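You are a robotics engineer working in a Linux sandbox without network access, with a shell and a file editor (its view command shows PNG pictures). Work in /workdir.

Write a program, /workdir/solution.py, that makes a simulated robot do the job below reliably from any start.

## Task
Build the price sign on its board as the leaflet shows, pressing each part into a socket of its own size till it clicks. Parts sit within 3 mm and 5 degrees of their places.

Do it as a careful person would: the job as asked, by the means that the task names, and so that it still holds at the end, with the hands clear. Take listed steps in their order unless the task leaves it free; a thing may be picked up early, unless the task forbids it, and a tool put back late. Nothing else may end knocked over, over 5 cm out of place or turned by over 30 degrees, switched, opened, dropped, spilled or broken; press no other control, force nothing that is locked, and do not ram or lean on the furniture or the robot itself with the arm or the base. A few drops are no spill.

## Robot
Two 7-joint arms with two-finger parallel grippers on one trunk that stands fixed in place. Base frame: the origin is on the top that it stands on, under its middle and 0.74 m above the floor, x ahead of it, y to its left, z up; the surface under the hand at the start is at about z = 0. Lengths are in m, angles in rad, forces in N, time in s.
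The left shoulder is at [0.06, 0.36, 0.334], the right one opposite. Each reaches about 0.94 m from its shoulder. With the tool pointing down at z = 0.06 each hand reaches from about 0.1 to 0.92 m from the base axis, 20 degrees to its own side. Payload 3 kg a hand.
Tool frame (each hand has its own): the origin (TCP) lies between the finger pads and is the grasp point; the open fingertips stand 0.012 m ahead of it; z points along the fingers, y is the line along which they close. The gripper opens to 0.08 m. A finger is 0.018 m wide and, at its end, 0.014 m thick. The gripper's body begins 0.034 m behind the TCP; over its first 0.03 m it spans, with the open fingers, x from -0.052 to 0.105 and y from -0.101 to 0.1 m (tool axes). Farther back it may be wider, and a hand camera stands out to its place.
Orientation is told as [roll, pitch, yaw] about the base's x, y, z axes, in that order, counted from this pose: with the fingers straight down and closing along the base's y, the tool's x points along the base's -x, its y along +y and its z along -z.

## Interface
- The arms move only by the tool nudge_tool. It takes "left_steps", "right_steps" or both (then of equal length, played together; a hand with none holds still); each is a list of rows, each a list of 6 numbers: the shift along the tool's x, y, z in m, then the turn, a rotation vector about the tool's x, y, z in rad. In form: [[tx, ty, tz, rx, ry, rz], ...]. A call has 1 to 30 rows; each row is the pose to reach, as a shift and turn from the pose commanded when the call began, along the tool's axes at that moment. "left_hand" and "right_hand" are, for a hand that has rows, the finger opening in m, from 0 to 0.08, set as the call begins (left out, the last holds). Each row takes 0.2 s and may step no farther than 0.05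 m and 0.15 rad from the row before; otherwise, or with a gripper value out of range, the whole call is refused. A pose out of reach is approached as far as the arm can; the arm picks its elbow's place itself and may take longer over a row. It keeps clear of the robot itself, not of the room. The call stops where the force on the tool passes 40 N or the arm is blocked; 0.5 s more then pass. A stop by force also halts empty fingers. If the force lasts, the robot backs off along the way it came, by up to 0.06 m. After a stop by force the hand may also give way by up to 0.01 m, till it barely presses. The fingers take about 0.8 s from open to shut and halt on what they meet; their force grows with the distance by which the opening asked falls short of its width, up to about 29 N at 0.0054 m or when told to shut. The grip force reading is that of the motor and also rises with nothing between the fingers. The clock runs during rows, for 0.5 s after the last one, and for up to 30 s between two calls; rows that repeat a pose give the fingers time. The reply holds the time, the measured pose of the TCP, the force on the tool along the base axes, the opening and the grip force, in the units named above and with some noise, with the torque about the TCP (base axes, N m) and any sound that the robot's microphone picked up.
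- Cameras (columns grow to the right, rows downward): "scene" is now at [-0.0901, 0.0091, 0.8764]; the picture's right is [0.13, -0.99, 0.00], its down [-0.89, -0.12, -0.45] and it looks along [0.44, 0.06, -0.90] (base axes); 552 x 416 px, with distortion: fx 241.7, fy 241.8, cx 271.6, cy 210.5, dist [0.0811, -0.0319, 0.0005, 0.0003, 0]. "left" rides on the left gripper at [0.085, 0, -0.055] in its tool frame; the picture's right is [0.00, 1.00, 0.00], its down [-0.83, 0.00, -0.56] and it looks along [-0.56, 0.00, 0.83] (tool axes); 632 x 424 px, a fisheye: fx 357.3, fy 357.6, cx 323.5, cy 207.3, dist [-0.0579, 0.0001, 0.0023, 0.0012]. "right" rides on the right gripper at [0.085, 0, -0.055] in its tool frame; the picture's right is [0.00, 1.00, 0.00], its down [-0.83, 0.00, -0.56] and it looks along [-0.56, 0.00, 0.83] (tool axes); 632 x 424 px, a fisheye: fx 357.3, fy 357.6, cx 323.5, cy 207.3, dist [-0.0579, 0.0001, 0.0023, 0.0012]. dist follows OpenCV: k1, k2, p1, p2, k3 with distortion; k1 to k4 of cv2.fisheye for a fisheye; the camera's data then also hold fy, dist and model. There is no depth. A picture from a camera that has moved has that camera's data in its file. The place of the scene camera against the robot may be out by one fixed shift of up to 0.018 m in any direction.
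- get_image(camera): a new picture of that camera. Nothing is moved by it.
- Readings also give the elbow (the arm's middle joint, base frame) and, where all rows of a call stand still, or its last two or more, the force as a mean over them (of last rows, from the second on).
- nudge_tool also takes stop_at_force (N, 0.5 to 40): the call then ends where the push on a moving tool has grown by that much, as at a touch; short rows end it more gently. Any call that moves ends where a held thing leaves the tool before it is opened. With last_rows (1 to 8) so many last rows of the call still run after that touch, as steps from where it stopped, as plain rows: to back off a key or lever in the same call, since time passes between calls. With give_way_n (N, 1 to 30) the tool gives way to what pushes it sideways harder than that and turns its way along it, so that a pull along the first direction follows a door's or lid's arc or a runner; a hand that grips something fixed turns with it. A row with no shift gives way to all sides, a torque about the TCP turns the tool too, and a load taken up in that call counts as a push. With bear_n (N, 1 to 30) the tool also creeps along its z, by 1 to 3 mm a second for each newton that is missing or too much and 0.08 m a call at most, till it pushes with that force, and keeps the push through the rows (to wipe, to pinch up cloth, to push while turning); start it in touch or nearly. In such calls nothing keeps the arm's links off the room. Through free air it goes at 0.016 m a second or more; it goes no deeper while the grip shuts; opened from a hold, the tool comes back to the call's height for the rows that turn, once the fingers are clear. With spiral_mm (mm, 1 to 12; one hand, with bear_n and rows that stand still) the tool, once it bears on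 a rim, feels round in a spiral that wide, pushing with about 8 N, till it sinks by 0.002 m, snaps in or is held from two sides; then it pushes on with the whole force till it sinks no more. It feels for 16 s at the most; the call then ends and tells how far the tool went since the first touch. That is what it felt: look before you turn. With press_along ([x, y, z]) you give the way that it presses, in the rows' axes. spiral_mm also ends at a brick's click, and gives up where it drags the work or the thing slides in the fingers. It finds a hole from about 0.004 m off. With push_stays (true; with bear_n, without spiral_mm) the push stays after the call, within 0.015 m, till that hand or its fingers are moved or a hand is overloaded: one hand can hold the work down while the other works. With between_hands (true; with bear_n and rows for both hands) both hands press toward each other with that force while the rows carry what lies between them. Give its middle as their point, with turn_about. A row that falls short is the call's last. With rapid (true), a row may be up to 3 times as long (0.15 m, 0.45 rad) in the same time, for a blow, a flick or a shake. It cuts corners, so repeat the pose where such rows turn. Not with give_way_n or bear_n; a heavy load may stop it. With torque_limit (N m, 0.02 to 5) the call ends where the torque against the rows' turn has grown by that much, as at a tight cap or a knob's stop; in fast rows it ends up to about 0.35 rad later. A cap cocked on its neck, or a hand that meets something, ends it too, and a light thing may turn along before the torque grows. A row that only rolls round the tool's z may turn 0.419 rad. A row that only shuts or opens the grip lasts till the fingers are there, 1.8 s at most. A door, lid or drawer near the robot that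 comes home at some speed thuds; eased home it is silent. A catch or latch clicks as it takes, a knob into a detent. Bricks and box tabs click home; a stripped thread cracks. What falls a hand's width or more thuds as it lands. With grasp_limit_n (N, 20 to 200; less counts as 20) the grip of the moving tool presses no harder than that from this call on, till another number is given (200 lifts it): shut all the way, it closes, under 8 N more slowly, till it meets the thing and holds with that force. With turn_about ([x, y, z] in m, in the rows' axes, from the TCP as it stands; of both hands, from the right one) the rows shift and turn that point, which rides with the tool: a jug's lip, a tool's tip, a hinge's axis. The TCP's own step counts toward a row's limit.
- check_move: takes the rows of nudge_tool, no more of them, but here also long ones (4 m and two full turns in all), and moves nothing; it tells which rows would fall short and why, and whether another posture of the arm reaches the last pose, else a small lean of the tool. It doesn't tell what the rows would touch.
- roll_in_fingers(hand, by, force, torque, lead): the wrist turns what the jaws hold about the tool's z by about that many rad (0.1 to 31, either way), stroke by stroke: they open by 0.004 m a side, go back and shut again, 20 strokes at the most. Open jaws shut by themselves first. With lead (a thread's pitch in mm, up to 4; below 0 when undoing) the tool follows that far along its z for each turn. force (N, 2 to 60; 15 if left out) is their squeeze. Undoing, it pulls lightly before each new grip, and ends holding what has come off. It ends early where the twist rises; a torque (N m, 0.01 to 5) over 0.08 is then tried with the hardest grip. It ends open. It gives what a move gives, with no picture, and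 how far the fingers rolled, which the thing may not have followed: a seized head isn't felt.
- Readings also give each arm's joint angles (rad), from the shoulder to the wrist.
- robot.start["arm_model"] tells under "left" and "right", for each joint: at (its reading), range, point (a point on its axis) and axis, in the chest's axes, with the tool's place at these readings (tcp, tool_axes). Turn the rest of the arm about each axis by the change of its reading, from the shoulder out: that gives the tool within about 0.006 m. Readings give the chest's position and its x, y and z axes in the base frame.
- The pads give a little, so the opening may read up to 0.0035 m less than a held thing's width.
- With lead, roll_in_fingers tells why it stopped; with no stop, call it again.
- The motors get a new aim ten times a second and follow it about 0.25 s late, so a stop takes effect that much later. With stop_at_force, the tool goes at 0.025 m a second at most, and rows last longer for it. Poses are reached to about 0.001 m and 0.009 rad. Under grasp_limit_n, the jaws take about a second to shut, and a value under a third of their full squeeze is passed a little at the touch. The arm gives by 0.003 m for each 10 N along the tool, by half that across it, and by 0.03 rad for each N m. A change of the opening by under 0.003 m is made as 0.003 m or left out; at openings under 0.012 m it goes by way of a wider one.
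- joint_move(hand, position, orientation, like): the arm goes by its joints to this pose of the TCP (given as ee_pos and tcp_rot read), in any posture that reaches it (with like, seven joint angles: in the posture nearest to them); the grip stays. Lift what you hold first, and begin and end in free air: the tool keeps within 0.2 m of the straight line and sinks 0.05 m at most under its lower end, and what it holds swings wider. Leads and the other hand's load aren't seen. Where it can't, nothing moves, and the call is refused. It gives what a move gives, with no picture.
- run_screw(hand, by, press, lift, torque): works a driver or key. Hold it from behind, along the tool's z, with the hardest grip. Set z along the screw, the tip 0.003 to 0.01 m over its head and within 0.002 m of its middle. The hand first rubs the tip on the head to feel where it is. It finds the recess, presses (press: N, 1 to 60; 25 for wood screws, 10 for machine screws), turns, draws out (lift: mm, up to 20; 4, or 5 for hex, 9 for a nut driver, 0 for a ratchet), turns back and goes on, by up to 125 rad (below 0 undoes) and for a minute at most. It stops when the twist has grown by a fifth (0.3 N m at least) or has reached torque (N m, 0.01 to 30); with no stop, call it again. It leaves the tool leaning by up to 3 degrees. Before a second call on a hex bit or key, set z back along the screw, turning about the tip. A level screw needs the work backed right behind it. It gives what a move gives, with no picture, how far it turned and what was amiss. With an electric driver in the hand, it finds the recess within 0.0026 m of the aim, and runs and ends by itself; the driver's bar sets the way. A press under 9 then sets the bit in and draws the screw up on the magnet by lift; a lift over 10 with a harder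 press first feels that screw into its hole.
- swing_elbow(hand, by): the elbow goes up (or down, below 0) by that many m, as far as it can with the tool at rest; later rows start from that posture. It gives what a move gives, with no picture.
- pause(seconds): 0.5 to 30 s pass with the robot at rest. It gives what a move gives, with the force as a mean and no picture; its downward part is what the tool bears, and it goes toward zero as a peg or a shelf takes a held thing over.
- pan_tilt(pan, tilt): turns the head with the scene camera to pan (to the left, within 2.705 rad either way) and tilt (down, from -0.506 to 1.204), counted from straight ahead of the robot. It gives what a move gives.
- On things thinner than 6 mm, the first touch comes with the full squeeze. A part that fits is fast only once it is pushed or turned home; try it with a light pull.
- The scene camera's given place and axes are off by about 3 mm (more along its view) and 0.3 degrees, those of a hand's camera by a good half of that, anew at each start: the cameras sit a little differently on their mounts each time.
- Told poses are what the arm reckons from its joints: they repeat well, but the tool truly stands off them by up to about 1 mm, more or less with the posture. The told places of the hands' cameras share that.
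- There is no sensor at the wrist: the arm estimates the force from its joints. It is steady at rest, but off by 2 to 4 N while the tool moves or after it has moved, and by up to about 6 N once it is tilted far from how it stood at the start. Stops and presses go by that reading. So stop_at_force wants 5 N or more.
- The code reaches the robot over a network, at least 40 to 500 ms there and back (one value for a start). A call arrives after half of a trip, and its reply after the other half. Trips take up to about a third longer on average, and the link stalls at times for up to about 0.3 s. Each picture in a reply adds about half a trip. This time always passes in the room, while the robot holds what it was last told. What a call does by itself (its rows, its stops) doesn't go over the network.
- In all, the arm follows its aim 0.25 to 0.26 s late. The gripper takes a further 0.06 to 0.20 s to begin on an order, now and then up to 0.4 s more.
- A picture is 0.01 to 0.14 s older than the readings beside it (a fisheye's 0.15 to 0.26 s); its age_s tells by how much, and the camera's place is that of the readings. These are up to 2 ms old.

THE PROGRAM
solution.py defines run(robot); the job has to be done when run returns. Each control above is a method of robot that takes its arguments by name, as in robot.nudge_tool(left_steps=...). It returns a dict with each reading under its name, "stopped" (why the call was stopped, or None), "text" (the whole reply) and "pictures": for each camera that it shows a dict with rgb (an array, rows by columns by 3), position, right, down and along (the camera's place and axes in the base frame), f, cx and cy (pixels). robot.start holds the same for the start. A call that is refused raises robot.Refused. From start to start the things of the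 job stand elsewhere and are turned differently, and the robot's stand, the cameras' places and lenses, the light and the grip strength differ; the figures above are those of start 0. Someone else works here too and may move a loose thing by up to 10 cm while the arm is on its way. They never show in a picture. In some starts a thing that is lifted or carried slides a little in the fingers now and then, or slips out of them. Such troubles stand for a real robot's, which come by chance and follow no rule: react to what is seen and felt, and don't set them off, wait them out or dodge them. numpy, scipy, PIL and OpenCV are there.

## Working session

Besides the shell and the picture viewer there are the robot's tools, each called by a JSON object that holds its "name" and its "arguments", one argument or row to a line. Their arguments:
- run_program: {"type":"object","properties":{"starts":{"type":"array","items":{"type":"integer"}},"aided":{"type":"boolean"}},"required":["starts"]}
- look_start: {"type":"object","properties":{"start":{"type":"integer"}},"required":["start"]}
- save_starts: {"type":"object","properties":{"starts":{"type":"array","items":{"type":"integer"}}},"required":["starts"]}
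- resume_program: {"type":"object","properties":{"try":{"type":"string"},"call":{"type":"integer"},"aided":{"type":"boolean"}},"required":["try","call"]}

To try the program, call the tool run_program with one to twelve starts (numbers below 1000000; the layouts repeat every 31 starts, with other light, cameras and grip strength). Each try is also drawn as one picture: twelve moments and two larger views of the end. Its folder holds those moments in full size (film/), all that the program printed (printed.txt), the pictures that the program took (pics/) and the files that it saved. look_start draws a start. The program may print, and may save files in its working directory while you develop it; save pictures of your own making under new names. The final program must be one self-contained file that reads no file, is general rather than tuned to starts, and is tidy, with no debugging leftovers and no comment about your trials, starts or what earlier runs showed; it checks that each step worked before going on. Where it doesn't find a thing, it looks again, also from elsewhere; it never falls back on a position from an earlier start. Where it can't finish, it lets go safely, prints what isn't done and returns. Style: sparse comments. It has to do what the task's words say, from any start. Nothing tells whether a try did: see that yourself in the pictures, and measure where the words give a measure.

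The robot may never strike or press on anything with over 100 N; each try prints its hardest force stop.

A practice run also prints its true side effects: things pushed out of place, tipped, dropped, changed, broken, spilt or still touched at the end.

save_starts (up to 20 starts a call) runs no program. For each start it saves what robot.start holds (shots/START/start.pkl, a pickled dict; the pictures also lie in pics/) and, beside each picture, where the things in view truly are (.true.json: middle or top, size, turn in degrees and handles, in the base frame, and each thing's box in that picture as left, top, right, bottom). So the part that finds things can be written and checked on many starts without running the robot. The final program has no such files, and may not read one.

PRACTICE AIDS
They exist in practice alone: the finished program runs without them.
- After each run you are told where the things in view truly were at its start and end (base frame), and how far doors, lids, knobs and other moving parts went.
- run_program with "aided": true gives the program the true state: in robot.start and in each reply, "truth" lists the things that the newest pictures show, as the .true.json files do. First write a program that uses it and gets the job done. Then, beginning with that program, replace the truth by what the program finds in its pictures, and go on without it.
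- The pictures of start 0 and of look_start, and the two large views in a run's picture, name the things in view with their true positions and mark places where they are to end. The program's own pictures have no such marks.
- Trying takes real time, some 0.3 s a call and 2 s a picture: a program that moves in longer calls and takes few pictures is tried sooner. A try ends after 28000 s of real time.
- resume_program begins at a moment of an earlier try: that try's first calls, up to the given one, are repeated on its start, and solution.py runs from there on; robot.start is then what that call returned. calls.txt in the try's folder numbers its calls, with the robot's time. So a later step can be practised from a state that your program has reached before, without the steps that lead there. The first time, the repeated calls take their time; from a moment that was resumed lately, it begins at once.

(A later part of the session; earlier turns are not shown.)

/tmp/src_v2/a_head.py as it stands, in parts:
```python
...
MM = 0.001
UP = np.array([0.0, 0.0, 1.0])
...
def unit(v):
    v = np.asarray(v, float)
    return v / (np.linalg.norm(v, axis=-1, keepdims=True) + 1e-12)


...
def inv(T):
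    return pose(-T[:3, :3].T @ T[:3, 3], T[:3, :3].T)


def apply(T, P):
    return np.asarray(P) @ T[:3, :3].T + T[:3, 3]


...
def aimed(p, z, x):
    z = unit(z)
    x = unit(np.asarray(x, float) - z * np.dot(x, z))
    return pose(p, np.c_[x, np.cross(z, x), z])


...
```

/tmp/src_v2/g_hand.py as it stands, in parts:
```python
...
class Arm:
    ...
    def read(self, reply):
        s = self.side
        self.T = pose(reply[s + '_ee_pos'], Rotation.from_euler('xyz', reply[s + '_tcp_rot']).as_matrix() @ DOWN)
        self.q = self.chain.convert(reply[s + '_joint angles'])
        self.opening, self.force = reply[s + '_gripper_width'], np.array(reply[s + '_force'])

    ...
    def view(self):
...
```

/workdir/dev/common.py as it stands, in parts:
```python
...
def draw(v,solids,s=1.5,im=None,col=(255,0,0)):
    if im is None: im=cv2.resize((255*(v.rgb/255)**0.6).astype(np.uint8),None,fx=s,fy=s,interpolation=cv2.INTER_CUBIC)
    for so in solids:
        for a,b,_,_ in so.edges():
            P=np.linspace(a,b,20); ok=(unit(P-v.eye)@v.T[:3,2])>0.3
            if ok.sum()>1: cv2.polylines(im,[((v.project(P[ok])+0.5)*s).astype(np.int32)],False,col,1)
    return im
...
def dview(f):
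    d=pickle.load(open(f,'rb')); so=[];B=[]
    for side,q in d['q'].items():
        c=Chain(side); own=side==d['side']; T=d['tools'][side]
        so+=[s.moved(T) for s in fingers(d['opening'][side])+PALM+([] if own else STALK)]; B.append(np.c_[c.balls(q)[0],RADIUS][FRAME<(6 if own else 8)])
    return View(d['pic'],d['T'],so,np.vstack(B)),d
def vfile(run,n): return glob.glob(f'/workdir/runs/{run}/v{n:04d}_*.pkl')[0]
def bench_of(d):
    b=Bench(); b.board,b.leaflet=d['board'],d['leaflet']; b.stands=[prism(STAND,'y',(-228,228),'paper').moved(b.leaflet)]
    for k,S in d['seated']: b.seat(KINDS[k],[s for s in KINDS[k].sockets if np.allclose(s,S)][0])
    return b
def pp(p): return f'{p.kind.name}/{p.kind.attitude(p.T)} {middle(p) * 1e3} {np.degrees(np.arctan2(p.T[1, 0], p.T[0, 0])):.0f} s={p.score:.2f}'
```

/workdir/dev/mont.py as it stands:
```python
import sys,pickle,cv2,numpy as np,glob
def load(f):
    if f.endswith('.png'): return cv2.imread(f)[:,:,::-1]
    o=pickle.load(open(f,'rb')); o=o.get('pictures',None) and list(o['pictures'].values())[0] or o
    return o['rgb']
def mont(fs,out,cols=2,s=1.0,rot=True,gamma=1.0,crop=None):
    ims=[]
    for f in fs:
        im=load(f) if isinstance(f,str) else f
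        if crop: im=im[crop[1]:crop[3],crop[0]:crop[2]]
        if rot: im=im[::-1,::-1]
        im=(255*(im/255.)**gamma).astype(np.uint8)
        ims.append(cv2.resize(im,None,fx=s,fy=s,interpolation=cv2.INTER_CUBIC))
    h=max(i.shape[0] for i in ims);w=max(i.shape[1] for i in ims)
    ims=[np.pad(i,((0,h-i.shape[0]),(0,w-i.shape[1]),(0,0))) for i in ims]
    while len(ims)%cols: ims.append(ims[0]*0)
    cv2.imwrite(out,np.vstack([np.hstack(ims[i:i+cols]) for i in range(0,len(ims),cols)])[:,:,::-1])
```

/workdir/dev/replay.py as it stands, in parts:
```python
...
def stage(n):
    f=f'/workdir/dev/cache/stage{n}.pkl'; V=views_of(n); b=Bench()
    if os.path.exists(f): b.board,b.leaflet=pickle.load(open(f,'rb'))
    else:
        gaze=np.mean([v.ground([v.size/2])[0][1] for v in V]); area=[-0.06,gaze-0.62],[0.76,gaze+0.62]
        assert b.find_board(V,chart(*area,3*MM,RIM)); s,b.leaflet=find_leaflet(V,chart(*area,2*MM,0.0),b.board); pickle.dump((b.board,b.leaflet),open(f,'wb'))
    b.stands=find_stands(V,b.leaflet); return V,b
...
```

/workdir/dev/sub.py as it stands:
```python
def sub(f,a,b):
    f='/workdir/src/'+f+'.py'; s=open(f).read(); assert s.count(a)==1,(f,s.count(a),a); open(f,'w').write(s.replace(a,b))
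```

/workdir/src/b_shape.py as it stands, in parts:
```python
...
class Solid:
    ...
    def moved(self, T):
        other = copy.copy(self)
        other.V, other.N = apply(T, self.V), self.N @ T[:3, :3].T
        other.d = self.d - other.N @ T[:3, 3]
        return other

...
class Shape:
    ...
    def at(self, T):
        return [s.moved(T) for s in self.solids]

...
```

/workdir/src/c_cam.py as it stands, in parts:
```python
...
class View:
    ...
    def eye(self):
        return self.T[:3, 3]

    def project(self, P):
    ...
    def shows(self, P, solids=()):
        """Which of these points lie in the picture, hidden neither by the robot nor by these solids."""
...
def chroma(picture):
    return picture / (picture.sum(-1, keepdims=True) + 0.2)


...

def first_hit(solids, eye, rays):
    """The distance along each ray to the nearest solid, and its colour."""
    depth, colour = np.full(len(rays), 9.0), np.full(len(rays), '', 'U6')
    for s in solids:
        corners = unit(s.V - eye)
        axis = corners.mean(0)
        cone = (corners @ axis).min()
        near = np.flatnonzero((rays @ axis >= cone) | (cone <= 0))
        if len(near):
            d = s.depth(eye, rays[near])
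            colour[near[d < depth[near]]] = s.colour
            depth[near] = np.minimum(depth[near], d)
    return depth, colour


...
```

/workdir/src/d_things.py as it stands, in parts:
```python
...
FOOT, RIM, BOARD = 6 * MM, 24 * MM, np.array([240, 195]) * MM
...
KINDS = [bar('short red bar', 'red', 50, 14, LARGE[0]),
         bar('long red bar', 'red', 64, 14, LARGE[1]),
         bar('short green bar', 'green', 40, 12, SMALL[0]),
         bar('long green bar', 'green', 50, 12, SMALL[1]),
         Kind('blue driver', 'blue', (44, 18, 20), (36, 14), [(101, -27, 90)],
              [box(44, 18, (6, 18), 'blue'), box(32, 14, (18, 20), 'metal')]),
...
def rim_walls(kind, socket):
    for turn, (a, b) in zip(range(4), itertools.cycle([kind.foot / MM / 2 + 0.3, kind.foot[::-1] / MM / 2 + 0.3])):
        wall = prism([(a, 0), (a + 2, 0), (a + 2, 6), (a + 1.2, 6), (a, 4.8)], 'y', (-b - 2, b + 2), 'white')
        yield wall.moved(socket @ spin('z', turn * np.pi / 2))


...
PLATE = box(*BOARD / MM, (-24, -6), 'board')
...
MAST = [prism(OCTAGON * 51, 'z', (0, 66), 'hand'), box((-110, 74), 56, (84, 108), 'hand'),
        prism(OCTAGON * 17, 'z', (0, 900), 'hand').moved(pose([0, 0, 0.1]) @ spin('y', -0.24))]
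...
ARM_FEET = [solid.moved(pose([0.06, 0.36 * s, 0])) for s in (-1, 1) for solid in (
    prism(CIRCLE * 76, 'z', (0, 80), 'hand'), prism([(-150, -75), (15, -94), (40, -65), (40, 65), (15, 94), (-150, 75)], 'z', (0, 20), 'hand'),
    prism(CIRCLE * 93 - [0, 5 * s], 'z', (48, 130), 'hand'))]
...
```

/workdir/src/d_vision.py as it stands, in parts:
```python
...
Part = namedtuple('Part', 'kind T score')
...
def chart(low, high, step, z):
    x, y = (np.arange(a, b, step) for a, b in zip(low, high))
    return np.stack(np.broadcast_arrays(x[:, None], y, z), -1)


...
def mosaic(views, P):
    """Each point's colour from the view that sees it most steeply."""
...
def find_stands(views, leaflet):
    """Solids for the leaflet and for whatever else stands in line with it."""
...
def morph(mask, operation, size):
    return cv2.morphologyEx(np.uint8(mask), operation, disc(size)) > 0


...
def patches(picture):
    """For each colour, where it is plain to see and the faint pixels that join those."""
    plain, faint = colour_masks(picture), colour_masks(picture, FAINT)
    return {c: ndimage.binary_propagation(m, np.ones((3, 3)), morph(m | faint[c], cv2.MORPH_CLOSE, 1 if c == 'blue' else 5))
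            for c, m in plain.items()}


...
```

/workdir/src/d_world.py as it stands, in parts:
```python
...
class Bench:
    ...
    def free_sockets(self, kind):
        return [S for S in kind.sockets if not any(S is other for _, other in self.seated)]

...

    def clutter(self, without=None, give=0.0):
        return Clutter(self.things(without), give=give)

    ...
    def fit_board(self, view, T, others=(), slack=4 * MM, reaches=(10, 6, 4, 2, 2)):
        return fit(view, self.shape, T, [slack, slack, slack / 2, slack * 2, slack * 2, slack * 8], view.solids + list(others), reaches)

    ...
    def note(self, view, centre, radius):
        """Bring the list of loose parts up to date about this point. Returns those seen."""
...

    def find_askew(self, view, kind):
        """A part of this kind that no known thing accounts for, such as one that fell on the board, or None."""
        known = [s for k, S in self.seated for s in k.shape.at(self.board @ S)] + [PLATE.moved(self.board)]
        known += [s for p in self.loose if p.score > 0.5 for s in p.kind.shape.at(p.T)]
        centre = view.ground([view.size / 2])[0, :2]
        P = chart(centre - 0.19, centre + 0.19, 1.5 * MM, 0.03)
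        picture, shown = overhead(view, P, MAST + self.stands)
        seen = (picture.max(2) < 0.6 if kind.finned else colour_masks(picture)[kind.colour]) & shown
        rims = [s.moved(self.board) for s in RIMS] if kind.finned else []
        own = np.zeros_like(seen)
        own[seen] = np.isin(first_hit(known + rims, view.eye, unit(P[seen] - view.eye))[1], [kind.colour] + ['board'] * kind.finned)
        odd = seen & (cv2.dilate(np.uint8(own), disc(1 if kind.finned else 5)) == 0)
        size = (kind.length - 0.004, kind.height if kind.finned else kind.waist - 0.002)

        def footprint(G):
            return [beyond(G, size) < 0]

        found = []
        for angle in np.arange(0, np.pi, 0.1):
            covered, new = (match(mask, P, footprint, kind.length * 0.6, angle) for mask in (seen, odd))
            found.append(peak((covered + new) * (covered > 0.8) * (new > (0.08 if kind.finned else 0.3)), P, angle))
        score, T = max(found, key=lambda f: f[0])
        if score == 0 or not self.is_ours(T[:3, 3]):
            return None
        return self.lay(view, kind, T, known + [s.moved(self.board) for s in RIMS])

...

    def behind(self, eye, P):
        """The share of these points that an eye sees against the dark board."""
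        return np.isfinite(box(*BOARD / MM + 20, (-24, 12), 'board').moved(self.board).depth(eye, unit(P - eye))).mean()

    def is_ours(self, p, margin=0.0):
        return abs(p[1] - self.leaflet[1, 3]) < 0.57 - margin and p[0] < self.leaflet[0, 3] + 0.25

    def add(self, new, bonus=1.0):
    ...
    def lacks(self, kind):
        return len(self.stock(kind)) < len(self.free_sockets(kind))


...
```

```bash
cd /workdir/dev; python3 - <<'E'
from sub import sub
import re
s=open('/workdir/src/d_world.py').read()
a=s.index('    def find_askew'); b=s.index('    def behind')
open('/workdir/src/d_world.py','w').write(s[:a]+s[b:])
sub('d_world','''    def clutter(self, without''','''    def scenery(self, doubted):
        """What a camera should see, but for the parts in doubt."""
        rims = [s.moved(self.board) for kind in KINDS for S in self.free_sockets(kind) for s in rim_walls(kind, S)]
        parts = [(k, self.board @ S) for k, S in self.seated] + [(p.kind, p.T) for p in self.loose if not doubted(p)]
        return MAST + ARM_FEET + self.stands + [PLATE.moved(self.board)] + rims + [s for k, T in parts for s in k.shape.at(T)]

    def clutter(self, without''')
sub('d_world','''        return abs(p[1] - self.leaflet[1, 3]) < 0.57 - margin and p[0] < self.leaflet[0, 3] + 0.25
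''','''        x, y = np.moveaxis(p[..., :2] - self.leaflet[:2, 3], -1, 0)
        return (abs(y) < 0.57 - margin) & (x < 0.25 - margin) & (p[..., 0] > margin - 0.03)
''')
open('/workdir/src/d_y_traces.py','w').write('''

# ---------------------------------------------------------------- parts that lie askew

class Trace:
    """What each pixel of a view says for or against a part of this kind that the scenery lacks."""

    def __init__(self, view, kind, scenery, ours):
        self.view, self.kind = view, kind
        uv = np.stack(np.meshgrid(*(np.arange(0, n, 2) for n in view.size)), -1)
        rays = view.rays(uv)
        depth, expected = (a.reshape(uv.shape[:2]) for a in first_hit(scenery, view.eye, rays))
        self.depth = np.minimum(depth, view.eye[2] / np.maximum(-rays[:, 2], 0.2).reshape(depth.shape))
        self.hit = view.eye + rays.reshape(*depth.shape, 3) * self.depth[..., None]
        shown = view.shows(self.hit.reshape(-1, 3)).reshape(depth.shape) & ours(self.hit) & (expected != 'hand')
        shown = morph(shown, cv2.MORPH_ERODE, 5)

        picture = cv2.GaussianBlur(view.tinted, (0, 0), 0.8)
        seen = {c: m[::2, ::2] for c, m in patches(picture).items()}
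        light = np.log(picture.max(2) + 0.1)
        bright = (picture[..., 2] > 0.55) | (picture.max(2) > 0.75) | (light - cv2.blur(light, (9, 9)) > 0.12)
        bright = morph(bright, cv2.MORPH_OPEN, 2)
        warm = cv2.GaussianBlur(chroma(picture) @ np.float32([1, 0, -1]), (0, 0), 2)[::2, ::2] > 0.01
        news = ~morph(bright, cv2.MORPH_DILATE, 7)[::2, ::2] & warm & ~np.isin(expected, ('board', 'black'))
        self.worth = {'black': (1.0 * news - bright[::2, ::2]) * shown}
        if not kind.finned:
            news = seen[kind.colour] & ~morph(expected == kind.colour, cv2.MORPH_DILATE, 5)
            self.worth[kind.colour] = (1.0 * news - ~seen[kind.colour]) * shown

    def seeds(self):
        return self.hit[morph(self.worth[self.kind.colour] > 0, cv2.MORPH_OPEN, 1 if self.kind.finned else 3)]

    def rate(self, P, normals, colours):
        """For each set of surface points, the share of its picture that is borne out less the share that is belied."""
        sight = P - self.view.eye
        far = np.linalg.norm(sight, axis=-1)
        u, v = np.moveaxis(np.clip(self.view.project(P) / 2 + 0.5, 0, np.array(self.depth.shape[::-1]) - 1).astype(int), -1, 0)
        area = np.maximum(-(sight * normals).sum(-1) / far, 0) * (far < self.depth[v, u] + 3 * MM)
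        return 4 * sum(area * worth[v, u] * (colours == colour) for colour, worth in self.worth.items()).mean(-1)


def rating(traces, poses, count=160):
    P, normals, colours = (a[::len(a) // count] for a in traces[0].kind.cloud)
    R = poses[:, :3, :3].transpose(0, 2, 1)
    return np.mean([t.rate(P @ R + poses[:, None, :3, 3], normals @ R, colours) for t in traces], axis=0)


def find_fallen(traces, scenery, rng):
    """The part, at rest on the scenery, that these traces bear out best, or None."""
    kind, seeds = traces[0].kind, np.vstack([t.seeds() for t in traces])
    if len(seeds) < 20:
        return None
    low, step = seeds.min(0)[:2] - 0.08, 2 * MM
    grid = chart(low, seeds.max(0)[:2] + 0.08, step, 0.0)
    sky = grid.mean((0, 1)) + 50 * UP
    rays = unit(grid - sky).reshape(-1, 3)
    ground = np.maximum(sky[2] + rays[:, 2] * first_hit(scenery, sky, rays, 99)[0], 0).reshape(grid.shape[:2])
    hull = np.vstack([kind.shape.V, kind.cloud[0][::8]]) - kind.middle

    def dropped(X):
        """Poses for rows of x, y, yaw, pitch and roll, and the heights of their middles."""
        poses = np.tile(np.eye(4), (len(X), 1, 1))
        poses[:, :3, :3] = R = Rotation.from_euler('ZYX', X[:, 2:]).as_matrix()
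        P = hull @ R.transpose(0, 2, 1)
        i, j = np.moveaxis(np.clip((P[..., :2] + X[:, None, :2] - low) / step + 0.5, 0, np.array(ground.shape) - 1).astype(int), -1, 0)
        z = (ground[i, j] - P[..., 2]).max(1)
        poses[:, :3, 3] = np.c_[X[:, :2], z] - R @ kind.middle
        return poses, z

    count = 3000
    X = np.c_[seeds[rng.integers(len(seeds), size=count), :2] + rng.normal(0, kind.length / 5, (count, 2)),
              rng.uniform(-np.pi, np.pi, count), rng.normal(0, 0.15, count), rng.uniform(-np.pi, np.pi, count)]
    for spread in np.geomspace(1, 0.1, 16):
        poses, z = dropped(X)
        rates = rating(traces, poses)
        order = np.argsort(2 * z - rates)[:int(10 + 50 * spread)]
        X = np.vstack([X[order], X[rng.choice(order, 500)] + spread * rng.normal(0, [0.008, 0.008, 0.35, 0.2, 0.8], (500, 5))])
    return Part(kind, poses[order[0]], rates[order[0]])
''')
sub('c_cam','''def first_hit(solids, eye, rays):''','''def first_hit(solids, eye, rays, miss=9.0):''')
sub('c_cam','''np.full(len(rays), 9.0)''','''np.full(len(rays), float(miss))''')
E
cat > ttr.py <<'E'
from common import *
def load(run,ns,ki,seated=None):
    out=[]
    for n in ns:
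        v,d=dview(vfile(run,n)); b=bench_of(d); out.append((v,d,b))
    b=out[0][2]
    for v,d,_ in out:
        f=b.fit_board(v,b.board)
        if f.score>0.6 and f.count>100: b.board=aimed([*f.T[:2,3],RIM],UP,f.T[:3,0])
        b.note(v,v.ground([v.size/2])[0],0.2)
    return [o[0] for o in out],b,out[-1][1]
def test(run,ns,ki,show=True):
    vs,b,d=load(run,ns,ki); kind=KINDS[ki]; sc=b.scenery(lambda p:p.score<0.55 and p.kind is kind)
    t=time.time(); tr=[Trace(v,kind,sc,b.is_ours) for v in vs]; t1=time.time()
    p=find_fallen(tr,sc,np.random.default_rng(0)); 
    print(run,ns,f'{t1-t:.1f}s {time.time()-t1:.1f}s',p and pp(p),p and np.degrees(Rotation.from_matrix(p.T[:3,:3]).as_euler('ZYX')),p and [round(float(rating([x],p.T[None])[0]),2) for x in tr],'sockets',[round(float(rating(tr,(b.board@S)[None])[0]),2) for S in b.free_sockets(kind)])
    if show:
        ims=[]
        for x in tr[:4]:
            im=draw(x.view,kind.shape.at(p.T) if p else [],s=0.75); w=x.worth[kind.colour]
            m=np.zeros(w.shape+(3,),np.uint8); m[w>0]=(0,255,0); m[w<0]=(120,120,120); 
            ims+= [np.vstack([im,cv2.resize(m,im.shape[1::-1],interpolation=cv2.INTER_NEAREST)])]
        cv2.imwrite('m0.png',np.hstack(ims)[...,::-1])
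    return p
if __name__=='__main__':
    test(sys.argv[1],[int(a) for a in sys.argv[3:]],int(sys.argv[2]))
E
export OMP_NUM_THREADS=1; python3 ttr.py 024_start28 6 684 686 694 696
```

```text
024_start28 [684, 686, 694, 696] 1.4s 1.6s visor/0 [538.58 120.98  21.35] 94 s=0.50 [  94.21    3.18 -154.57] [0.57, 0.69, 0.67, 0.08] sockets [-0.26]
```

View /workdir/dev/m0.png

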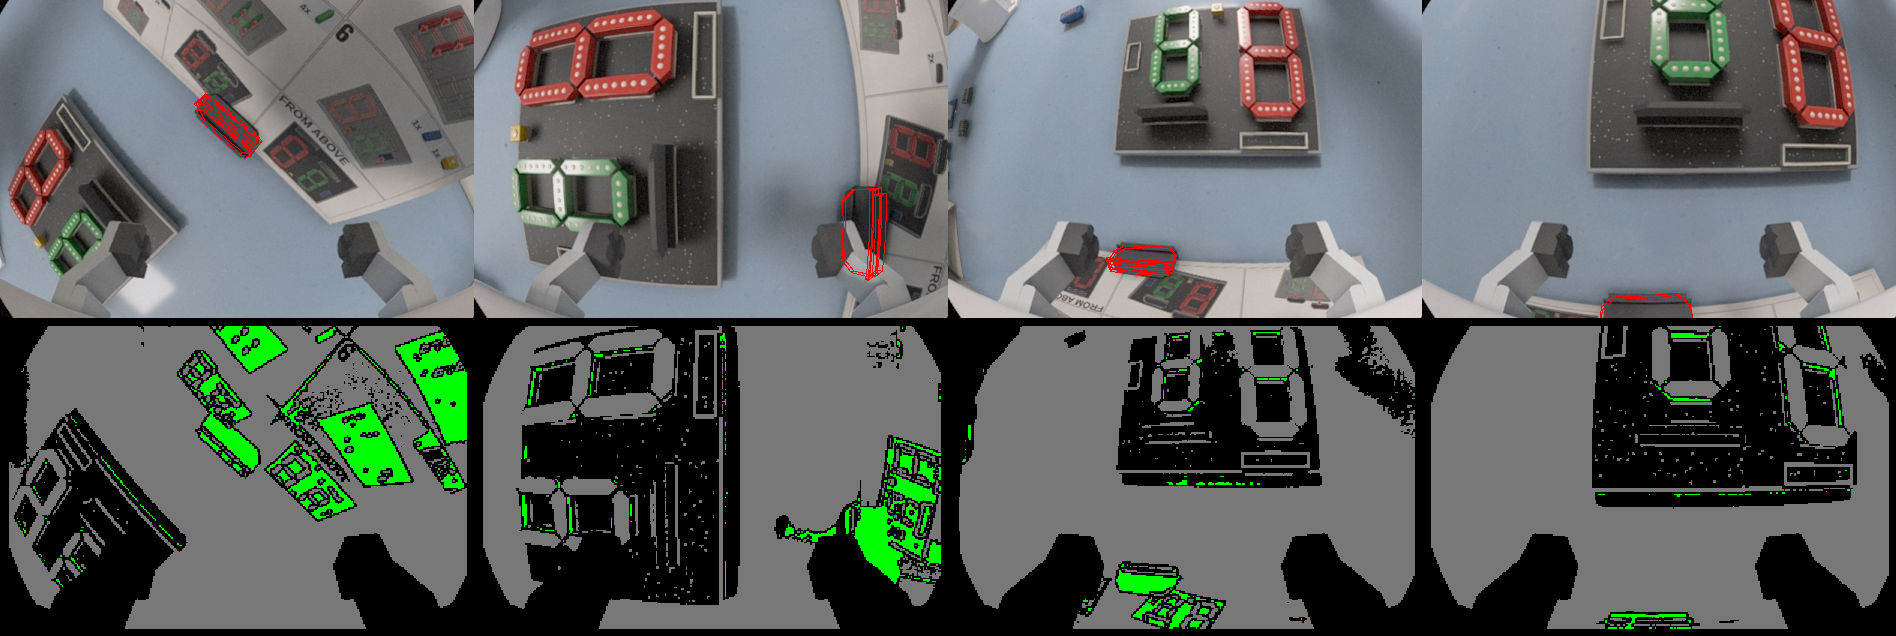

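```bash
cd /workdir/dev; python3 - <<'E'
from sub import sub
sub('d_y_traces','''        picture = cv2.GaussianBlur(view.tinted, (0, 0), 0.8)
''','''        plain = (expected != 'paper') | (self.hit[..., 2] < 0.02)

        picture = cv2.GaussianBlur(view.tinted, (0, 0), 0.8)
''')
sub('d_y_traces','''        shown = morph(shown, cv2.MORPH_ERODE, 5)

''','''        shown = morph(shown, cv2.MORPH_ERODE, 5)
''')
sub('d_y_traces','''(1.0 * news - bright[::2, ::2]) * shown''','''(1.0 * news * plain - bright[::2, ::2]) * shown''')
sub('d_y_traces','''(1.0 * news - ~seen[kind.colour]) * shown''','''(1.0 * news * plain - ~seen[kind.colour]) * shown''')
E
export OMP_NUM_THREADS=1; python3 - <<'E'
from ttr import *
for ns in ([684],[686],[694],[684,686,694,696]): test('024_start28',ns,6,False)
for n in (946,1004,1006,1008,1010,1012,1014): test('024_start30',[n],6,False)
test('024_start30',[1004,1006,1008,1010],6,True)
E
```

```text
024_start28 [684] 0.4s 0.6s visor/1 [544.09 114.48  34.32] 89 s=0.55 [89.15 -2.85 22.76] [0.55] sockets [-0.42]
024_start28 [686] 0.4s 0.6s visor/0 [524.79 118.91  23.18] 90 s=0.50 [ 89.63   0.34 -87.37] [0.5] sockets [-0.2]
024_start28 [694] 0.4s 0.6s visor/0 [537.07 130.02  24.67] 94 s=0.47 [  93.53   -6.52 -169.1 ] [0.47] sockets [-0.21]
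024_start28 [684, 686, 694, 696] 1.4s 1.6s visor/1 [539.25 119.78  34.24] 90 s=0.31 [89.54  2.84 12.19] [0.47, 0.35, 0.45, -0.02] sockets [-0.26]
024_start30 [946] 0.4s 0.7s visor/0 [206.75 371.67  10.9 ] -96 s=0.95 [-96.45   7.3   98.27] [0.95] sockets [-0.21, 0.04]
024_start30 [1004] 0.3s 0.5s visor/0 [365.35 698.44  22.15] 180 s=0.65 [ 179.53   -2.31 -170.54] [0.65] sockets [0.0]
024_start30 [1006] 0.3s 0.6s visor/1 [365.37 702.74  23.74] -0 s=0.71 [ -0.45   3.3  -13.39] [0.71] sockets [0.0]
024_start30 [1008] 0.3s 0.5s visor/0 [337.59 711.62  15.82] 177 s=0.74 [176.71   0.81 131.52] [0.74] sockets [0.0]
024_start30 [1010] 0.3s 0.5s visor/0 [522.45 696.87  20.56] 177 s=0.73 [177.05  -1.72 153.79] [0.73] sockets [0.0]
024_start30 [1012] 0.3s 0.5s visor/0 [219.23 712.12   9.05] 180 s=0.69 [179.56   5.59 101.38] [0.69] sockets [0.0]
024_start30 [1014] 0.3s 0.6s visor/0 [285.72 684.62  18.84] 1 s=0.40 [   1.03   -0.34 -146.83] [0.4] sockets [-0.01]
024_start30 [1004, 1006, 1008, 1010] 1.4s 1.7s visor/1 [344.65 697.88  22.61] 179 s=0.44 [179.32   1.4  -11.79] [0.61, 0.68, 0.65, -0.18] sockets [0.0]
```

View /workdir/dev/m0.png

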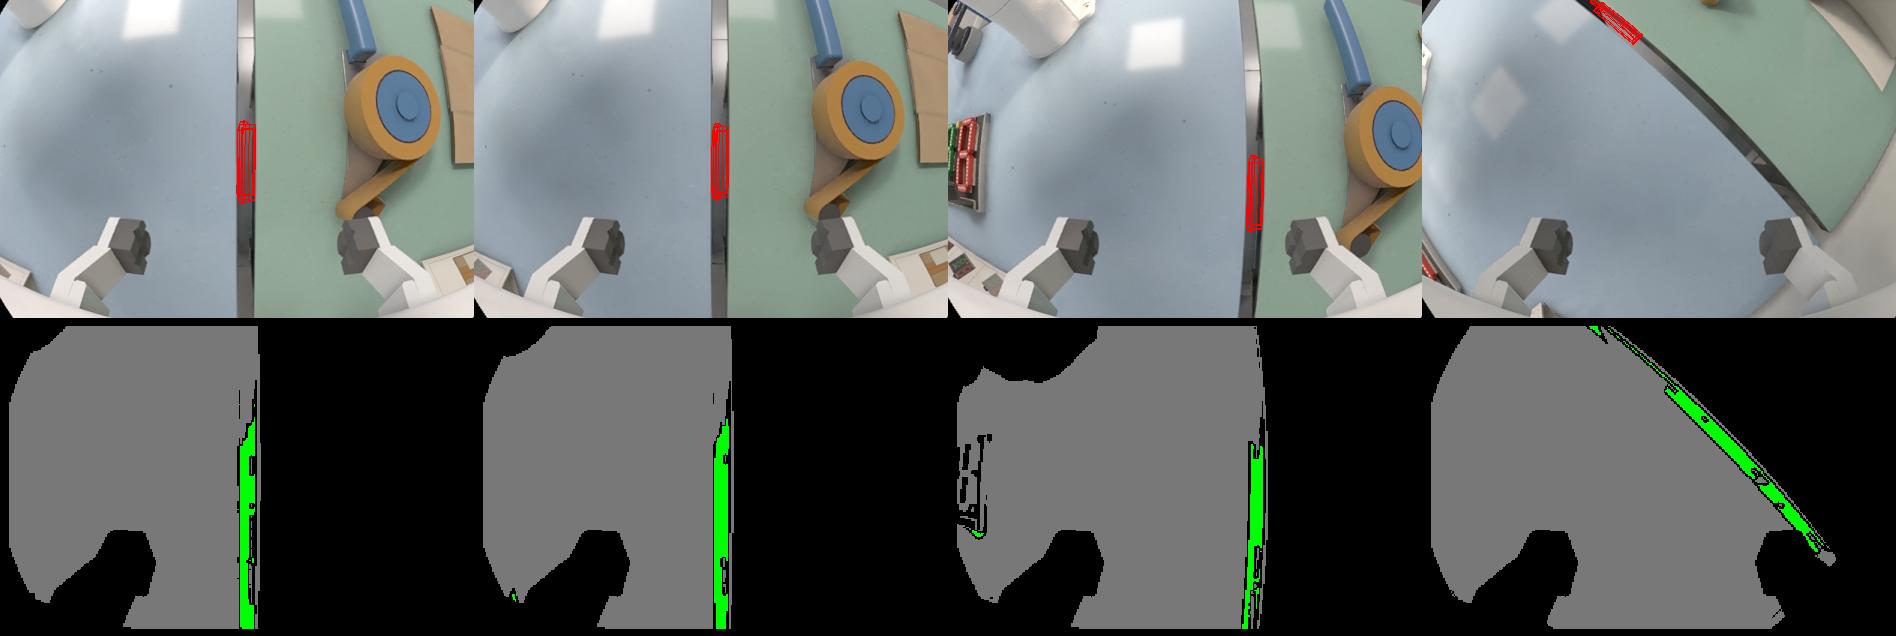

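```bash
cd /workdir/dev; cat replay.py; cat maps.py | head -20; ls cache | head -3
```

```text
from common import *
def views_of(n):
    for r in ('019','020','017'):
        fs=sorted(glob.glob(f'/workdir/runs/{r}_start{n}/v00[012]*_look.pkl'))[:8]
        if fs: return [dview(f)[0] for f in fs]
    return [surveyview(f) for f in sorted(glob.glob(f'/workdir/runs/014_start{n}/v*.pkl'))]
def stage(n):
    f=f'/workdir/dev/cache/stage{n}.pkl'; V=views_of(n); b=Bench()
    if os.path.exists(f): b.board,b.leaflet=pickle.load(open(f,'rb'))
    else:
        gaze=np.mean([v.ground([v.size/2])[0][1] for v in V]); area=[-0.06,gaze-0.62],[0.76,gaze+0.62]
        assert b.find_board(V,chart(*area,3*MM,RIM)); s,b.leaflet=find_leaflet(V,chart(*area,2*MM,0.0),b.board); pickle.dump((b.board,b.leaflet),open(f,'wb'))
    b.stands=find_stands(V,b.leaflet); return V,b
def load_bench(n):
    d=pickle.load(open(f'/workdir/dev/cache/bench{n}.pkl','rb')); b=Bench(); b.board,b.leaflet=d['board'],d['leaflet']
    b.stands=[Solid(V,'white') for V in d['stands']]; b.strays=[Solid(V,'white') for V in d['strays']]; b.loose=[Part(KINDS[k],T,s) for k,T,s in d['loose']]; return b
if __name__=='__main__':
  os.makedirs('/workdir/dev/cache',exist_ok=True)
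  for n in map(int,sys.argv[1:]):
    V,b=stage(n); t=time.time()
    for v in V: b.note(v,v.ground([v.size/2])[0],0.27)
    pickle.dump(dict(board=b.board,leaflet=b.leaflet,stands=[s.V for s in b.stands],strays=[s.V for s in b.strays],loose=[(KINDS.index(p.kind),p.T,p.score) for p in b.loose]),open(f'/workdir/dev/cache/bench{n}.pkl','wb'))
    bad=[t['name']+str(t['centre'][:2]) for t in truth(n) if t['name'] in [k.name for k in KINDS] and not any(p.kind.name==t['name'] and distance(middle(p),np.array(t['centre']))<0.005 and p.kind.attitude(p.T)==(1 if 'driver' in t['name'] else 0) for p in b.loose)]
    sp=lambda p:f'{p.kind.name[:6]}/{p.kind.attitude(p.T)}({middle(p)[0]*1e3:.0f},{middle(p)[1]*1e3:.0f}){p.score:.2f}'
    print(n,f'{time.time()-t:.0f}s',''.join(str(sum(p.kind is k for p in b.loose)) for k in KINDS),'strays',len(b.strays),*[sp(p) for p in b.loose if p.score<0.6 or p.kind.name in('visor','blue driver')],'BAD' if bad else '',*bad,flush=True)
from replay import *
ims=[]
for n in map(int,sys.argv[1:]):
    V,_=stage(n); b=load_bench(n); y=b.leaflet[1,3]; P=chart([-0.08,y-0.75],[0.7,y+0.75],2*MM,0.005); pic,_=mosaic(V,P)
    im=np.ascontiguousarray(np.uint8(np.clip(pic*[95,110,125],0,255)))
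    px=lambda Q:np.int32((np.asarray(Q)[:,:2]-P[0,0,:2])/(2*MM))[:,::-1].copy()
    for s in b.strays: cv2.polylines(im,[cv2.convexHull(px(s.V))],True,(255,0,255),1)
    for p in b.loose: cv2.polylines(im,[cv2.convexHull(px(apply(p.T,p.kind.shape.V)))],True,(0,255,255) if p.kind.attitude(p.T)==0 else (255,255,0),1)
    for s in b.stands: cv2.polylines(im,[cv2.convexHull(px(s.V))],True,(255,128,0),1)
    im=im[::-1,::-1].copy(); cv2.putText(im,str(n),(5,20),0,0.7,(255,0,0),2); ims.append(im[:390,:750])
cv2.imwrite('/workdir/dev/m0.png',np.vstack([np.hstack(ims[i:i+2]) for i in range(0,len(ims),2)])[...,::-1])
bench0.pkl
bench1.pkl
bench10.pkl
```

```bash
cd /workdir/dev; export OMP_NUM_THREADS=1; cat > t.py <<'E'
from replay import *
ims=[]
for n in range(31):
    V,b=stage(n); G=chart([-0.72,-0.8],[0.1,0.8],4*MM,0.0); pic,sh=mosaic(V,apply(b.leaflet,G))
    im=np.ascontiguousarray(np.uint8(np.clip(pic*sh[...,None]*[95,110,125],0,255)))[::-1,::-1].copy()
    for y in (0.57,-0.57): c=int((0.8-y)/0.004); im[::4,c]=(255,0,0)
    cv2.putText(im,f'{n} {b.leaflet[0,3]:.2f} {b.leaflet[1,3]:.2f}',(5,14),0,0.45,(255,0,0),1); ims.append(im)
ims.append(ims[0]*0)
cv2.imwrite('m0.png',np.vstack([np.hstack(ims[i:i+4]) for i in range(0,32,4)])[...,::-1])
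E
python3 t.py
```

```text
(no output)
```

View /workdir/dev/m0.png

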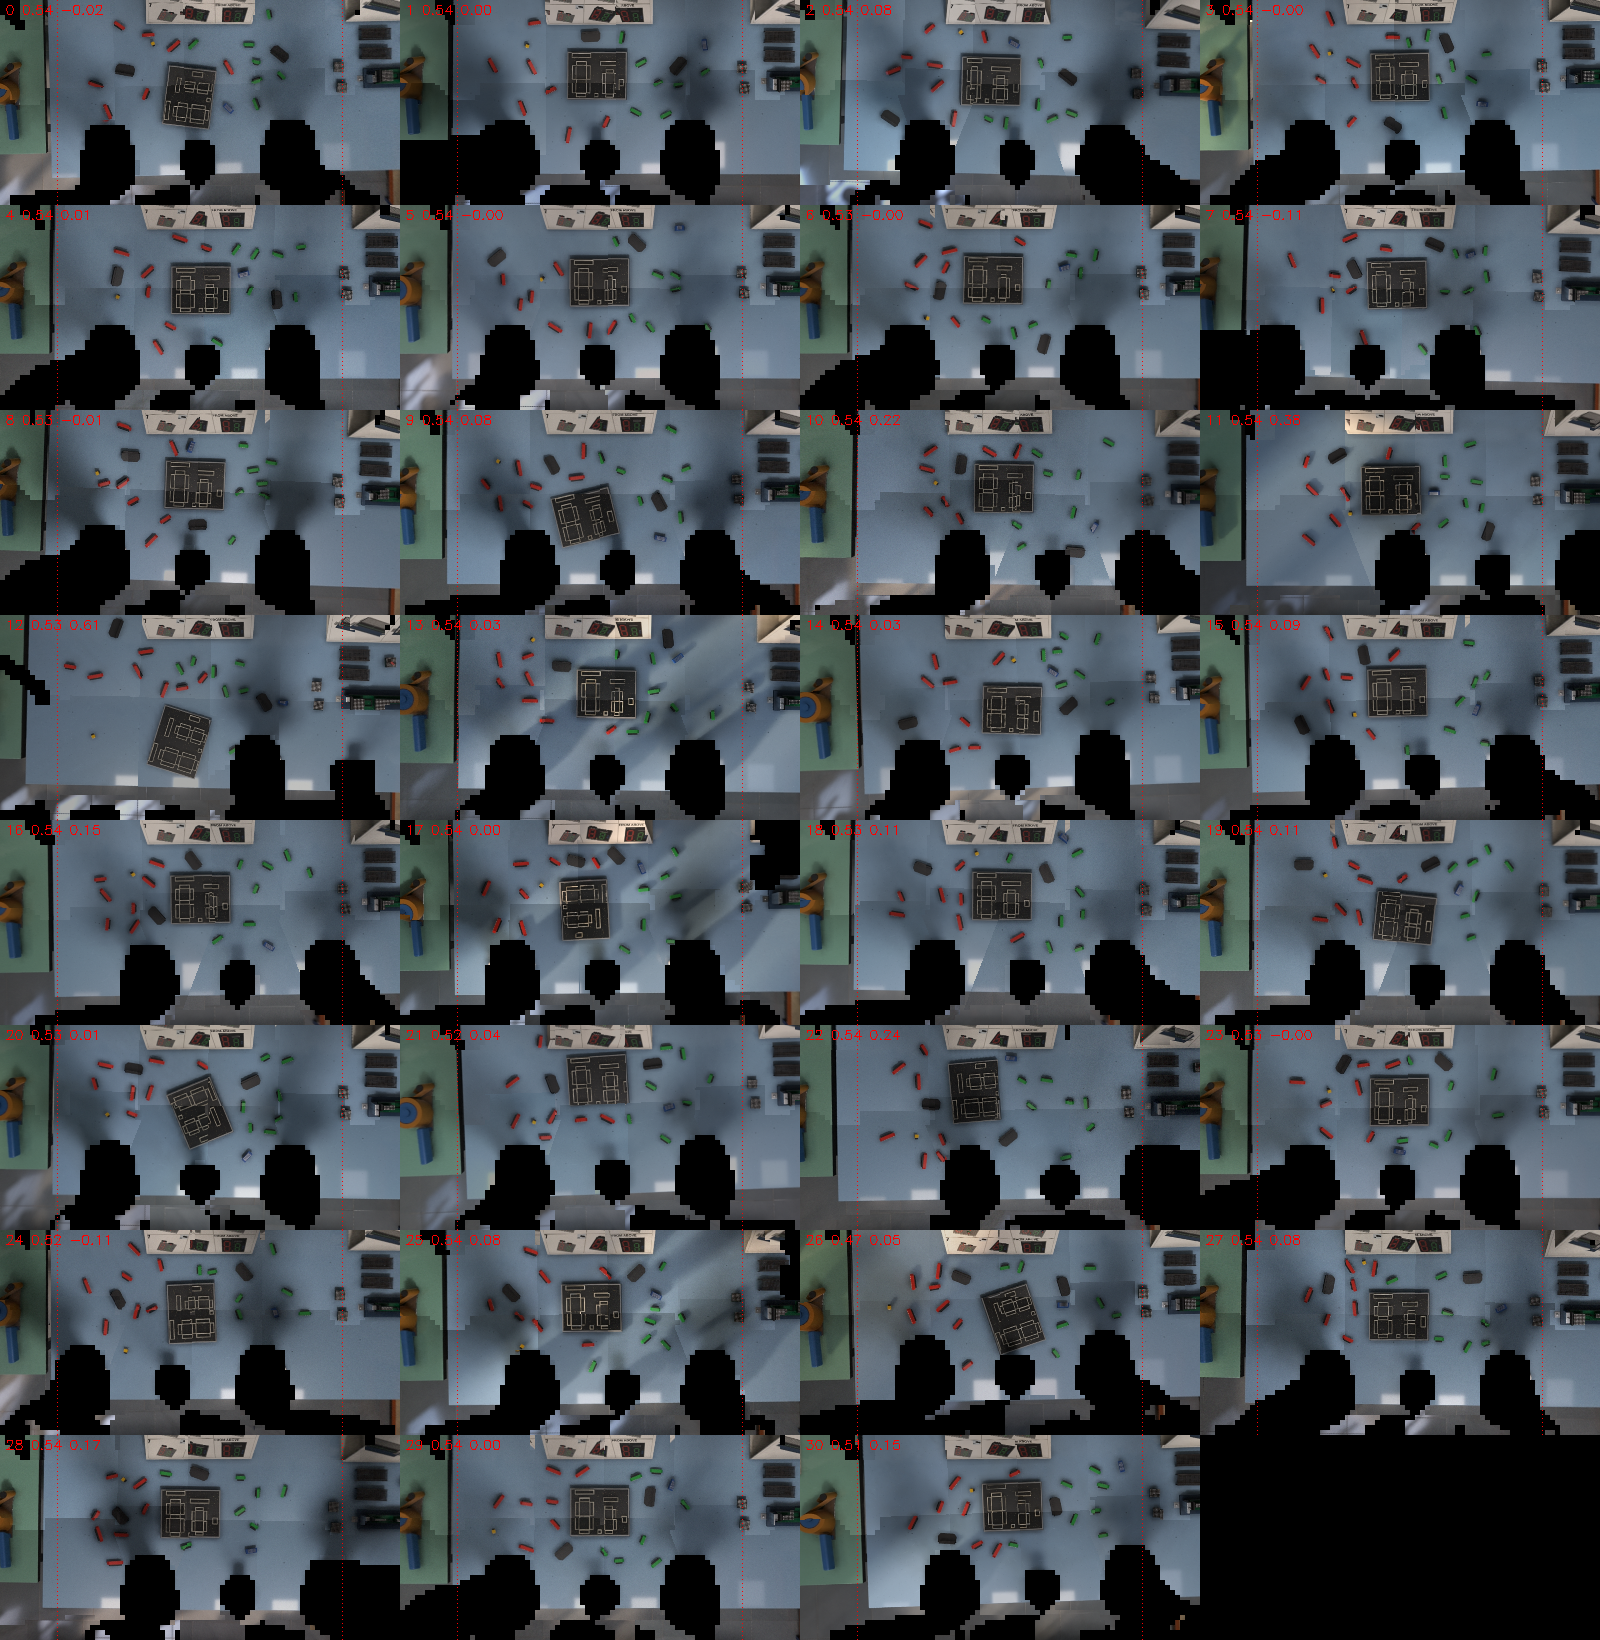

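```bash
cd /workdir/dev; export OMP_NUM_THREADS=1; python3 - <<'E'
from sub import sub
sub('d_vision','''def morph(mask''','''def find_table(views, leaflet):
    """The least and the greatest x and y of the blue top, in the leaflet's frame."""
    G = chart([-0.75, -0.75], [0, 0.75], 4 * MM, 0.0)
    picture, shown = mosaic(views, apply(leaflet, G))
    blue = (np.ptp(picture, axis=2) < 0.1 * picture.mean(2)) & (picture.mean(2) > 0.3) & shown
    x, y = (np.flatnonzero(morph(blue.sum(k) > 0.2 * shown.sum(k) + 5, cv2.MORPH_OPEN, 7)) for k in (1, 0))
    return G[x[0], y[0], :2], np.array([0.25, G[0, y[-1], 1]])


def morph(mask''')
sub('d_world','''    def is_ours(self, p, margin=0.0):
        x, y = np.moveaxis(p[..., :2] - self.leaflet[:2, 3], -1, 0)
        return (abs(y) < 0.57 - margin) & (x < 0.25 - margin) & (p[..., 0] > margin - 0.03)
''','''    def is_ours(self, P, reach=0.57):
        """Which points lie over the table and short of the next station on the right."""
        xy = apply(inv(self.leaflet), P)[..., :2]
        return ((xy > self.table[0] + 0.008) & (xy < self.table[1] - 0.008)).all(-1) & (xy[..., 1] > -reach)
''')
sub('d_world','''self.board, self.leaflet, self.stands = None, None, []''','''self.board, self.leaflet, self.table, self.stands = None, None, None, []''')
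sub('h_job','''bench.leaflet, bench.stands = leaflet, find_stands(views, leaflet)''','''bench.leaflet, bench.table, bench.stands = leaflet, find_table(views, leaflet), find_stands(views, leaflet)''')
E
sed -i 's/b.stands=find_stands(V,b.leaflet); return V,b/b.stands=find_stands(V,b.leaflet); b.table=find_table(V,b.leaflet); return V,b/; s/b=Bench(); b.board,b.leaflet=d\[.board.\],d\[.leaflet.\]$/b=Bench(); b.board,b.leaflet,b.table=d["board"],d["leaflet"],d["table"]/; s/pickle.dump(dict(board=b.board,leaflet=b.leaflet,stands/pickle.dump(dict(table=b.table,board=b.board,leaflet=b.leaflet,stands/; s/Solid(V,.white.) for V in d\[.stands.\]/Solid(V,"paper") for V in d["stands"]/' replay.py
sed -i "s/b=Bench(); b.board,b.leaflet=d\['board'\],d\['leaflet'\]; b.stands/b=Bench(); b.board,b.leaflet=d['board'],d['leaflet']; b.table=d.get('table',(np.array([-0.55,-0.7]),np.array([0.25,0.55]))); b.stands/" common.py
cat > t.py <<'E'
from replay import *
for n in range(31):
    V,b=stage(n); print(n,np.round([b.table[0][0]+b.leaflet[0,3],b.table[0][1],b.table[1][1]],3).tolist(),end='; ')
E
python3 t.py; echo; (python3 replay.py $(seq 0 2 30) > r0.txt &  python3 replay.py $(seq 1 2 29) > r1.txt; wait); sort -n r0.txt r1.txt | cut -c1-230
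```

```text
0 [-0.058, -0.75, 0.598]; 1 [-0.062, -0.75, 0.586]; 2 [-0.212, -0.75, 0.746]; 3 [-0.058, -0.75, 0.582]; 4 [-0.062, -0.75, 0.578]; 5 [-0.058, -0.75, 0.586]; 6 [-0.06, -0.75, 0.586]; 7 [-0.068, -0.75, 0.61]; 8 [-0.078, -0.75, 0.61]; 9 [-0.212, -0.75, 0.61]; 10 [-0.06, -0.75, 0.57]; 11 [-0.062, -0.75, 0.614]; 12 [-0.056, -0.75, 0.694]; 13 [-0.068, -0.75, 0.562]; 14 [-0.058, -0.75, 0.55]; 15 [-0.068, -0.75, 0.598]; 16 [-0.058, -0.75, 0.586]; 17 [-0.214, -0.75, 0.582]; 18 [-0.06, -0.75, 0.582]; 19 [-0.058, -0.75, 0.578]; 20 [-0.068, -0.75, 0.586]; 21 [-0.064, -0.75, 0.546]; 22 [-0.058, -0.75, 0.65]; 23 [-0.056, -0.75, 0.586]; 24 [-0.058, -0.75, 0.594]; 25 [-0.212, -0.75, 0.61]; 26 [-0.276, -0.75, 0.578]; 27 [-0.066, -0.75, 0.614]; 28 [-0.058, -0.75, 0.626]; 29 [-0.058, -0.75, 0.586]; 30 [-0.064, -0.75, 0.534]; 
0 10s 3434112 strays 5 visor/0(367,283)0.95 blue d/1(200,-123)0.72 visor/0(415,-336)0.95 BAD yellow dot[0.467, 0.171]
1 12s 3434112 strays 7 visor/0(373,-311)0.92 visor/0(489,37)0.81 blue d/1(455,-421)0.74 
2 11s 3434114 strays 8 visor/1(240,696)0.57 visor/1(506,696)0.48 visor/0(154,505)0.90 blue d/1(461,19)0.65 visor/0(334,-202)0.91 
3 11s 3434112 strays 3 blue d/1(216,-331)0.66 visor/0(134,29)0.94 visor/0(458,-190)0.91 
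4 11s 3434112 strays 4 visor/0(349,337)0.89 yellow/0(265,337)0.56 blue d/1(360,-167)0.64 visor/0(256,-301)0.95 
5 11s 3434112 strays 4 visor/0(421,409)0.83 visor/0(480,-149)0.88 blue d/1(539,-320)0.69 BAD short red bar[0.338, 0.389]
6 10s 3434112 strays 3 yellow/0(178,291)0.58 visor/0(289,235)0.91 visor/0(77,-178)0.87 blue d/1(385,-257)0.69 BAD long red bar[0.451, 0.2]
7 12s 3434112 strays 6 visor/0(374,63)0.94 visor/0(481,-259)0.91 blue d/1(444,-401)0.69 
8 11s 3443112 strays 6 blue d/1(476,24)0.70 visor/0(430,261)0.86 visor/0(167,-16)0.93 BAD long red bar[0.1, 0.169] long green bar[0.341, -0.268]
9 12s 2534112 strays 4 visor/0(417,268)0.90 blue d/1(123,-161)0.60 visor/0(266,-156)0.92 BAD short red bar[0.256, 0.368] long red bar[0.261, 0.479] yellow dot[0.432, 0.484]
10 11s 3434112 strays 6 visor/0(416,372)0.94 blue d/1(170,-164)0.64 visor/0(71,-84)0.81 
11 11s 3434112 strays 5 visor/0(459,626)0.93 blue d/1(313,233)0.67 visor/0(156,21)0.94 
12 11s 3434112 strays 6 visor/0(570,943)0.92 visor/0(289,341)0.94 blue d/1(288,267)0.63 
13 10s 3434112 strays 5 yellow/0(537,301)0.60 visor/0(433,180)0.84 blue d/1(470,-280)0.44 visor/0(548,-243)0.92 
14 12s 3434112 strays 6 visor/0(214,406)0.84 visor/0(257,-238)0.94 yellow/0(451,-22)0.55 blue d/1(400,-180)0.65 BAD short red bar[0.108, 0.222] short red bar[0.214, 0.177] long red bar[0.378, 0.322]
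15 14s 3434112 strays 3 visor/0(204,485)0.91 visor/0(477,231)0.89 blue d/1(250,-218)0.71 
16 12s 3434112 strays 6 visor/0(479,181)0.92 visor/0(260,328)0.89 blue d/1(133,-117)0.75 BAD long green bar[0.225, -0.043]
17 13s 3434112 strays 10 yellow/0(376,239)0.58 blue d/1(439,-162)0.64 visor/0(470,98)0.82 visor/0(489,-62)0.91 BAD long red bar[0.46, 0.318]
18 11s 3434112 strays 3 visor/0(429,417)0.85 visor/0(416,-78)0.91 blue d/1(555,-143)0.72 BAD short red bar[0.32, 0.5]
19 11s 3434112 strays 4 visor/0(462,490)0.89 visor/0(466,-16)0.95 blue d/1(366,-126)0.64 
20 12s 3434112 strays 5 visor/0(447,270)0.90 blue d/1(102,-186)0.63 visor/0(395,-200)0.92 BAD short red bar[0.387, 0.423]
21 13s 3434112 strays 6 visor/0(387,230)0.89 visor/0(455,-171)0.91 blue d/1(272,-231)0.59 BAD short red bar[0.174, 0.269]
22 12s 3434112 strays 4 visor/0(325,512)0.94 visor/0(185,202)0.88 blue d/1(502,188)0.68 
23 12s 3434112 strays 5 visor/0(476,225)0.94 blue d/1(128,5)0.65 visor/0(481,-176)0.84 BAD short red bar[0.323, 0.298] long red bar[0.41, 0.409] yellow dot[0.375, 0.286]
24 12s 3434112 strays 4 yellow/0(133,189)0.55 visor/0(343,220)0.92 visor/0(449,-282)0.93 blue d/1(288,-411)0.57 
25 13s 3434112 strays 9 yellow/0(171,395)0.58 visor/0(389,435)0.91 blue d/1(374,-144)0.67 visor/0(460,-70)0.94 
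26 12s 3434112 strays 8 visor/0(384,207)0.93 blue d/1(262,-197)0.56 visor/0(340,-203)0.90 BAD long red bar[0.27, 0.278]
27 11s 3434112 strays 5 visor/0(416,357)0.89 visor/0(448,-216)0.82 blue d/1(327,-336)0.66 BAD yellow dot[0.508, 0.218]
28 12s 3434112 strays 5 yellow/0(455,464)0.50 visor/0(310,482)0.89 visor/0(483,166)0.82 blue d/1(179,-43)0.60 
29 11s 3434112 strays 6 visor/0(167,142)0.87 visor/0(387,-200)0.92 blue d/1(434,-285)0.68 BAD long red bar[0.493, 0.185] long red bar[0.488, 0.073]
30 11s 3434112 strays 4 visor/0(205,367)0.92 visor/0(318,-73)0.90 blue d/1(468,-340)0.67 
```

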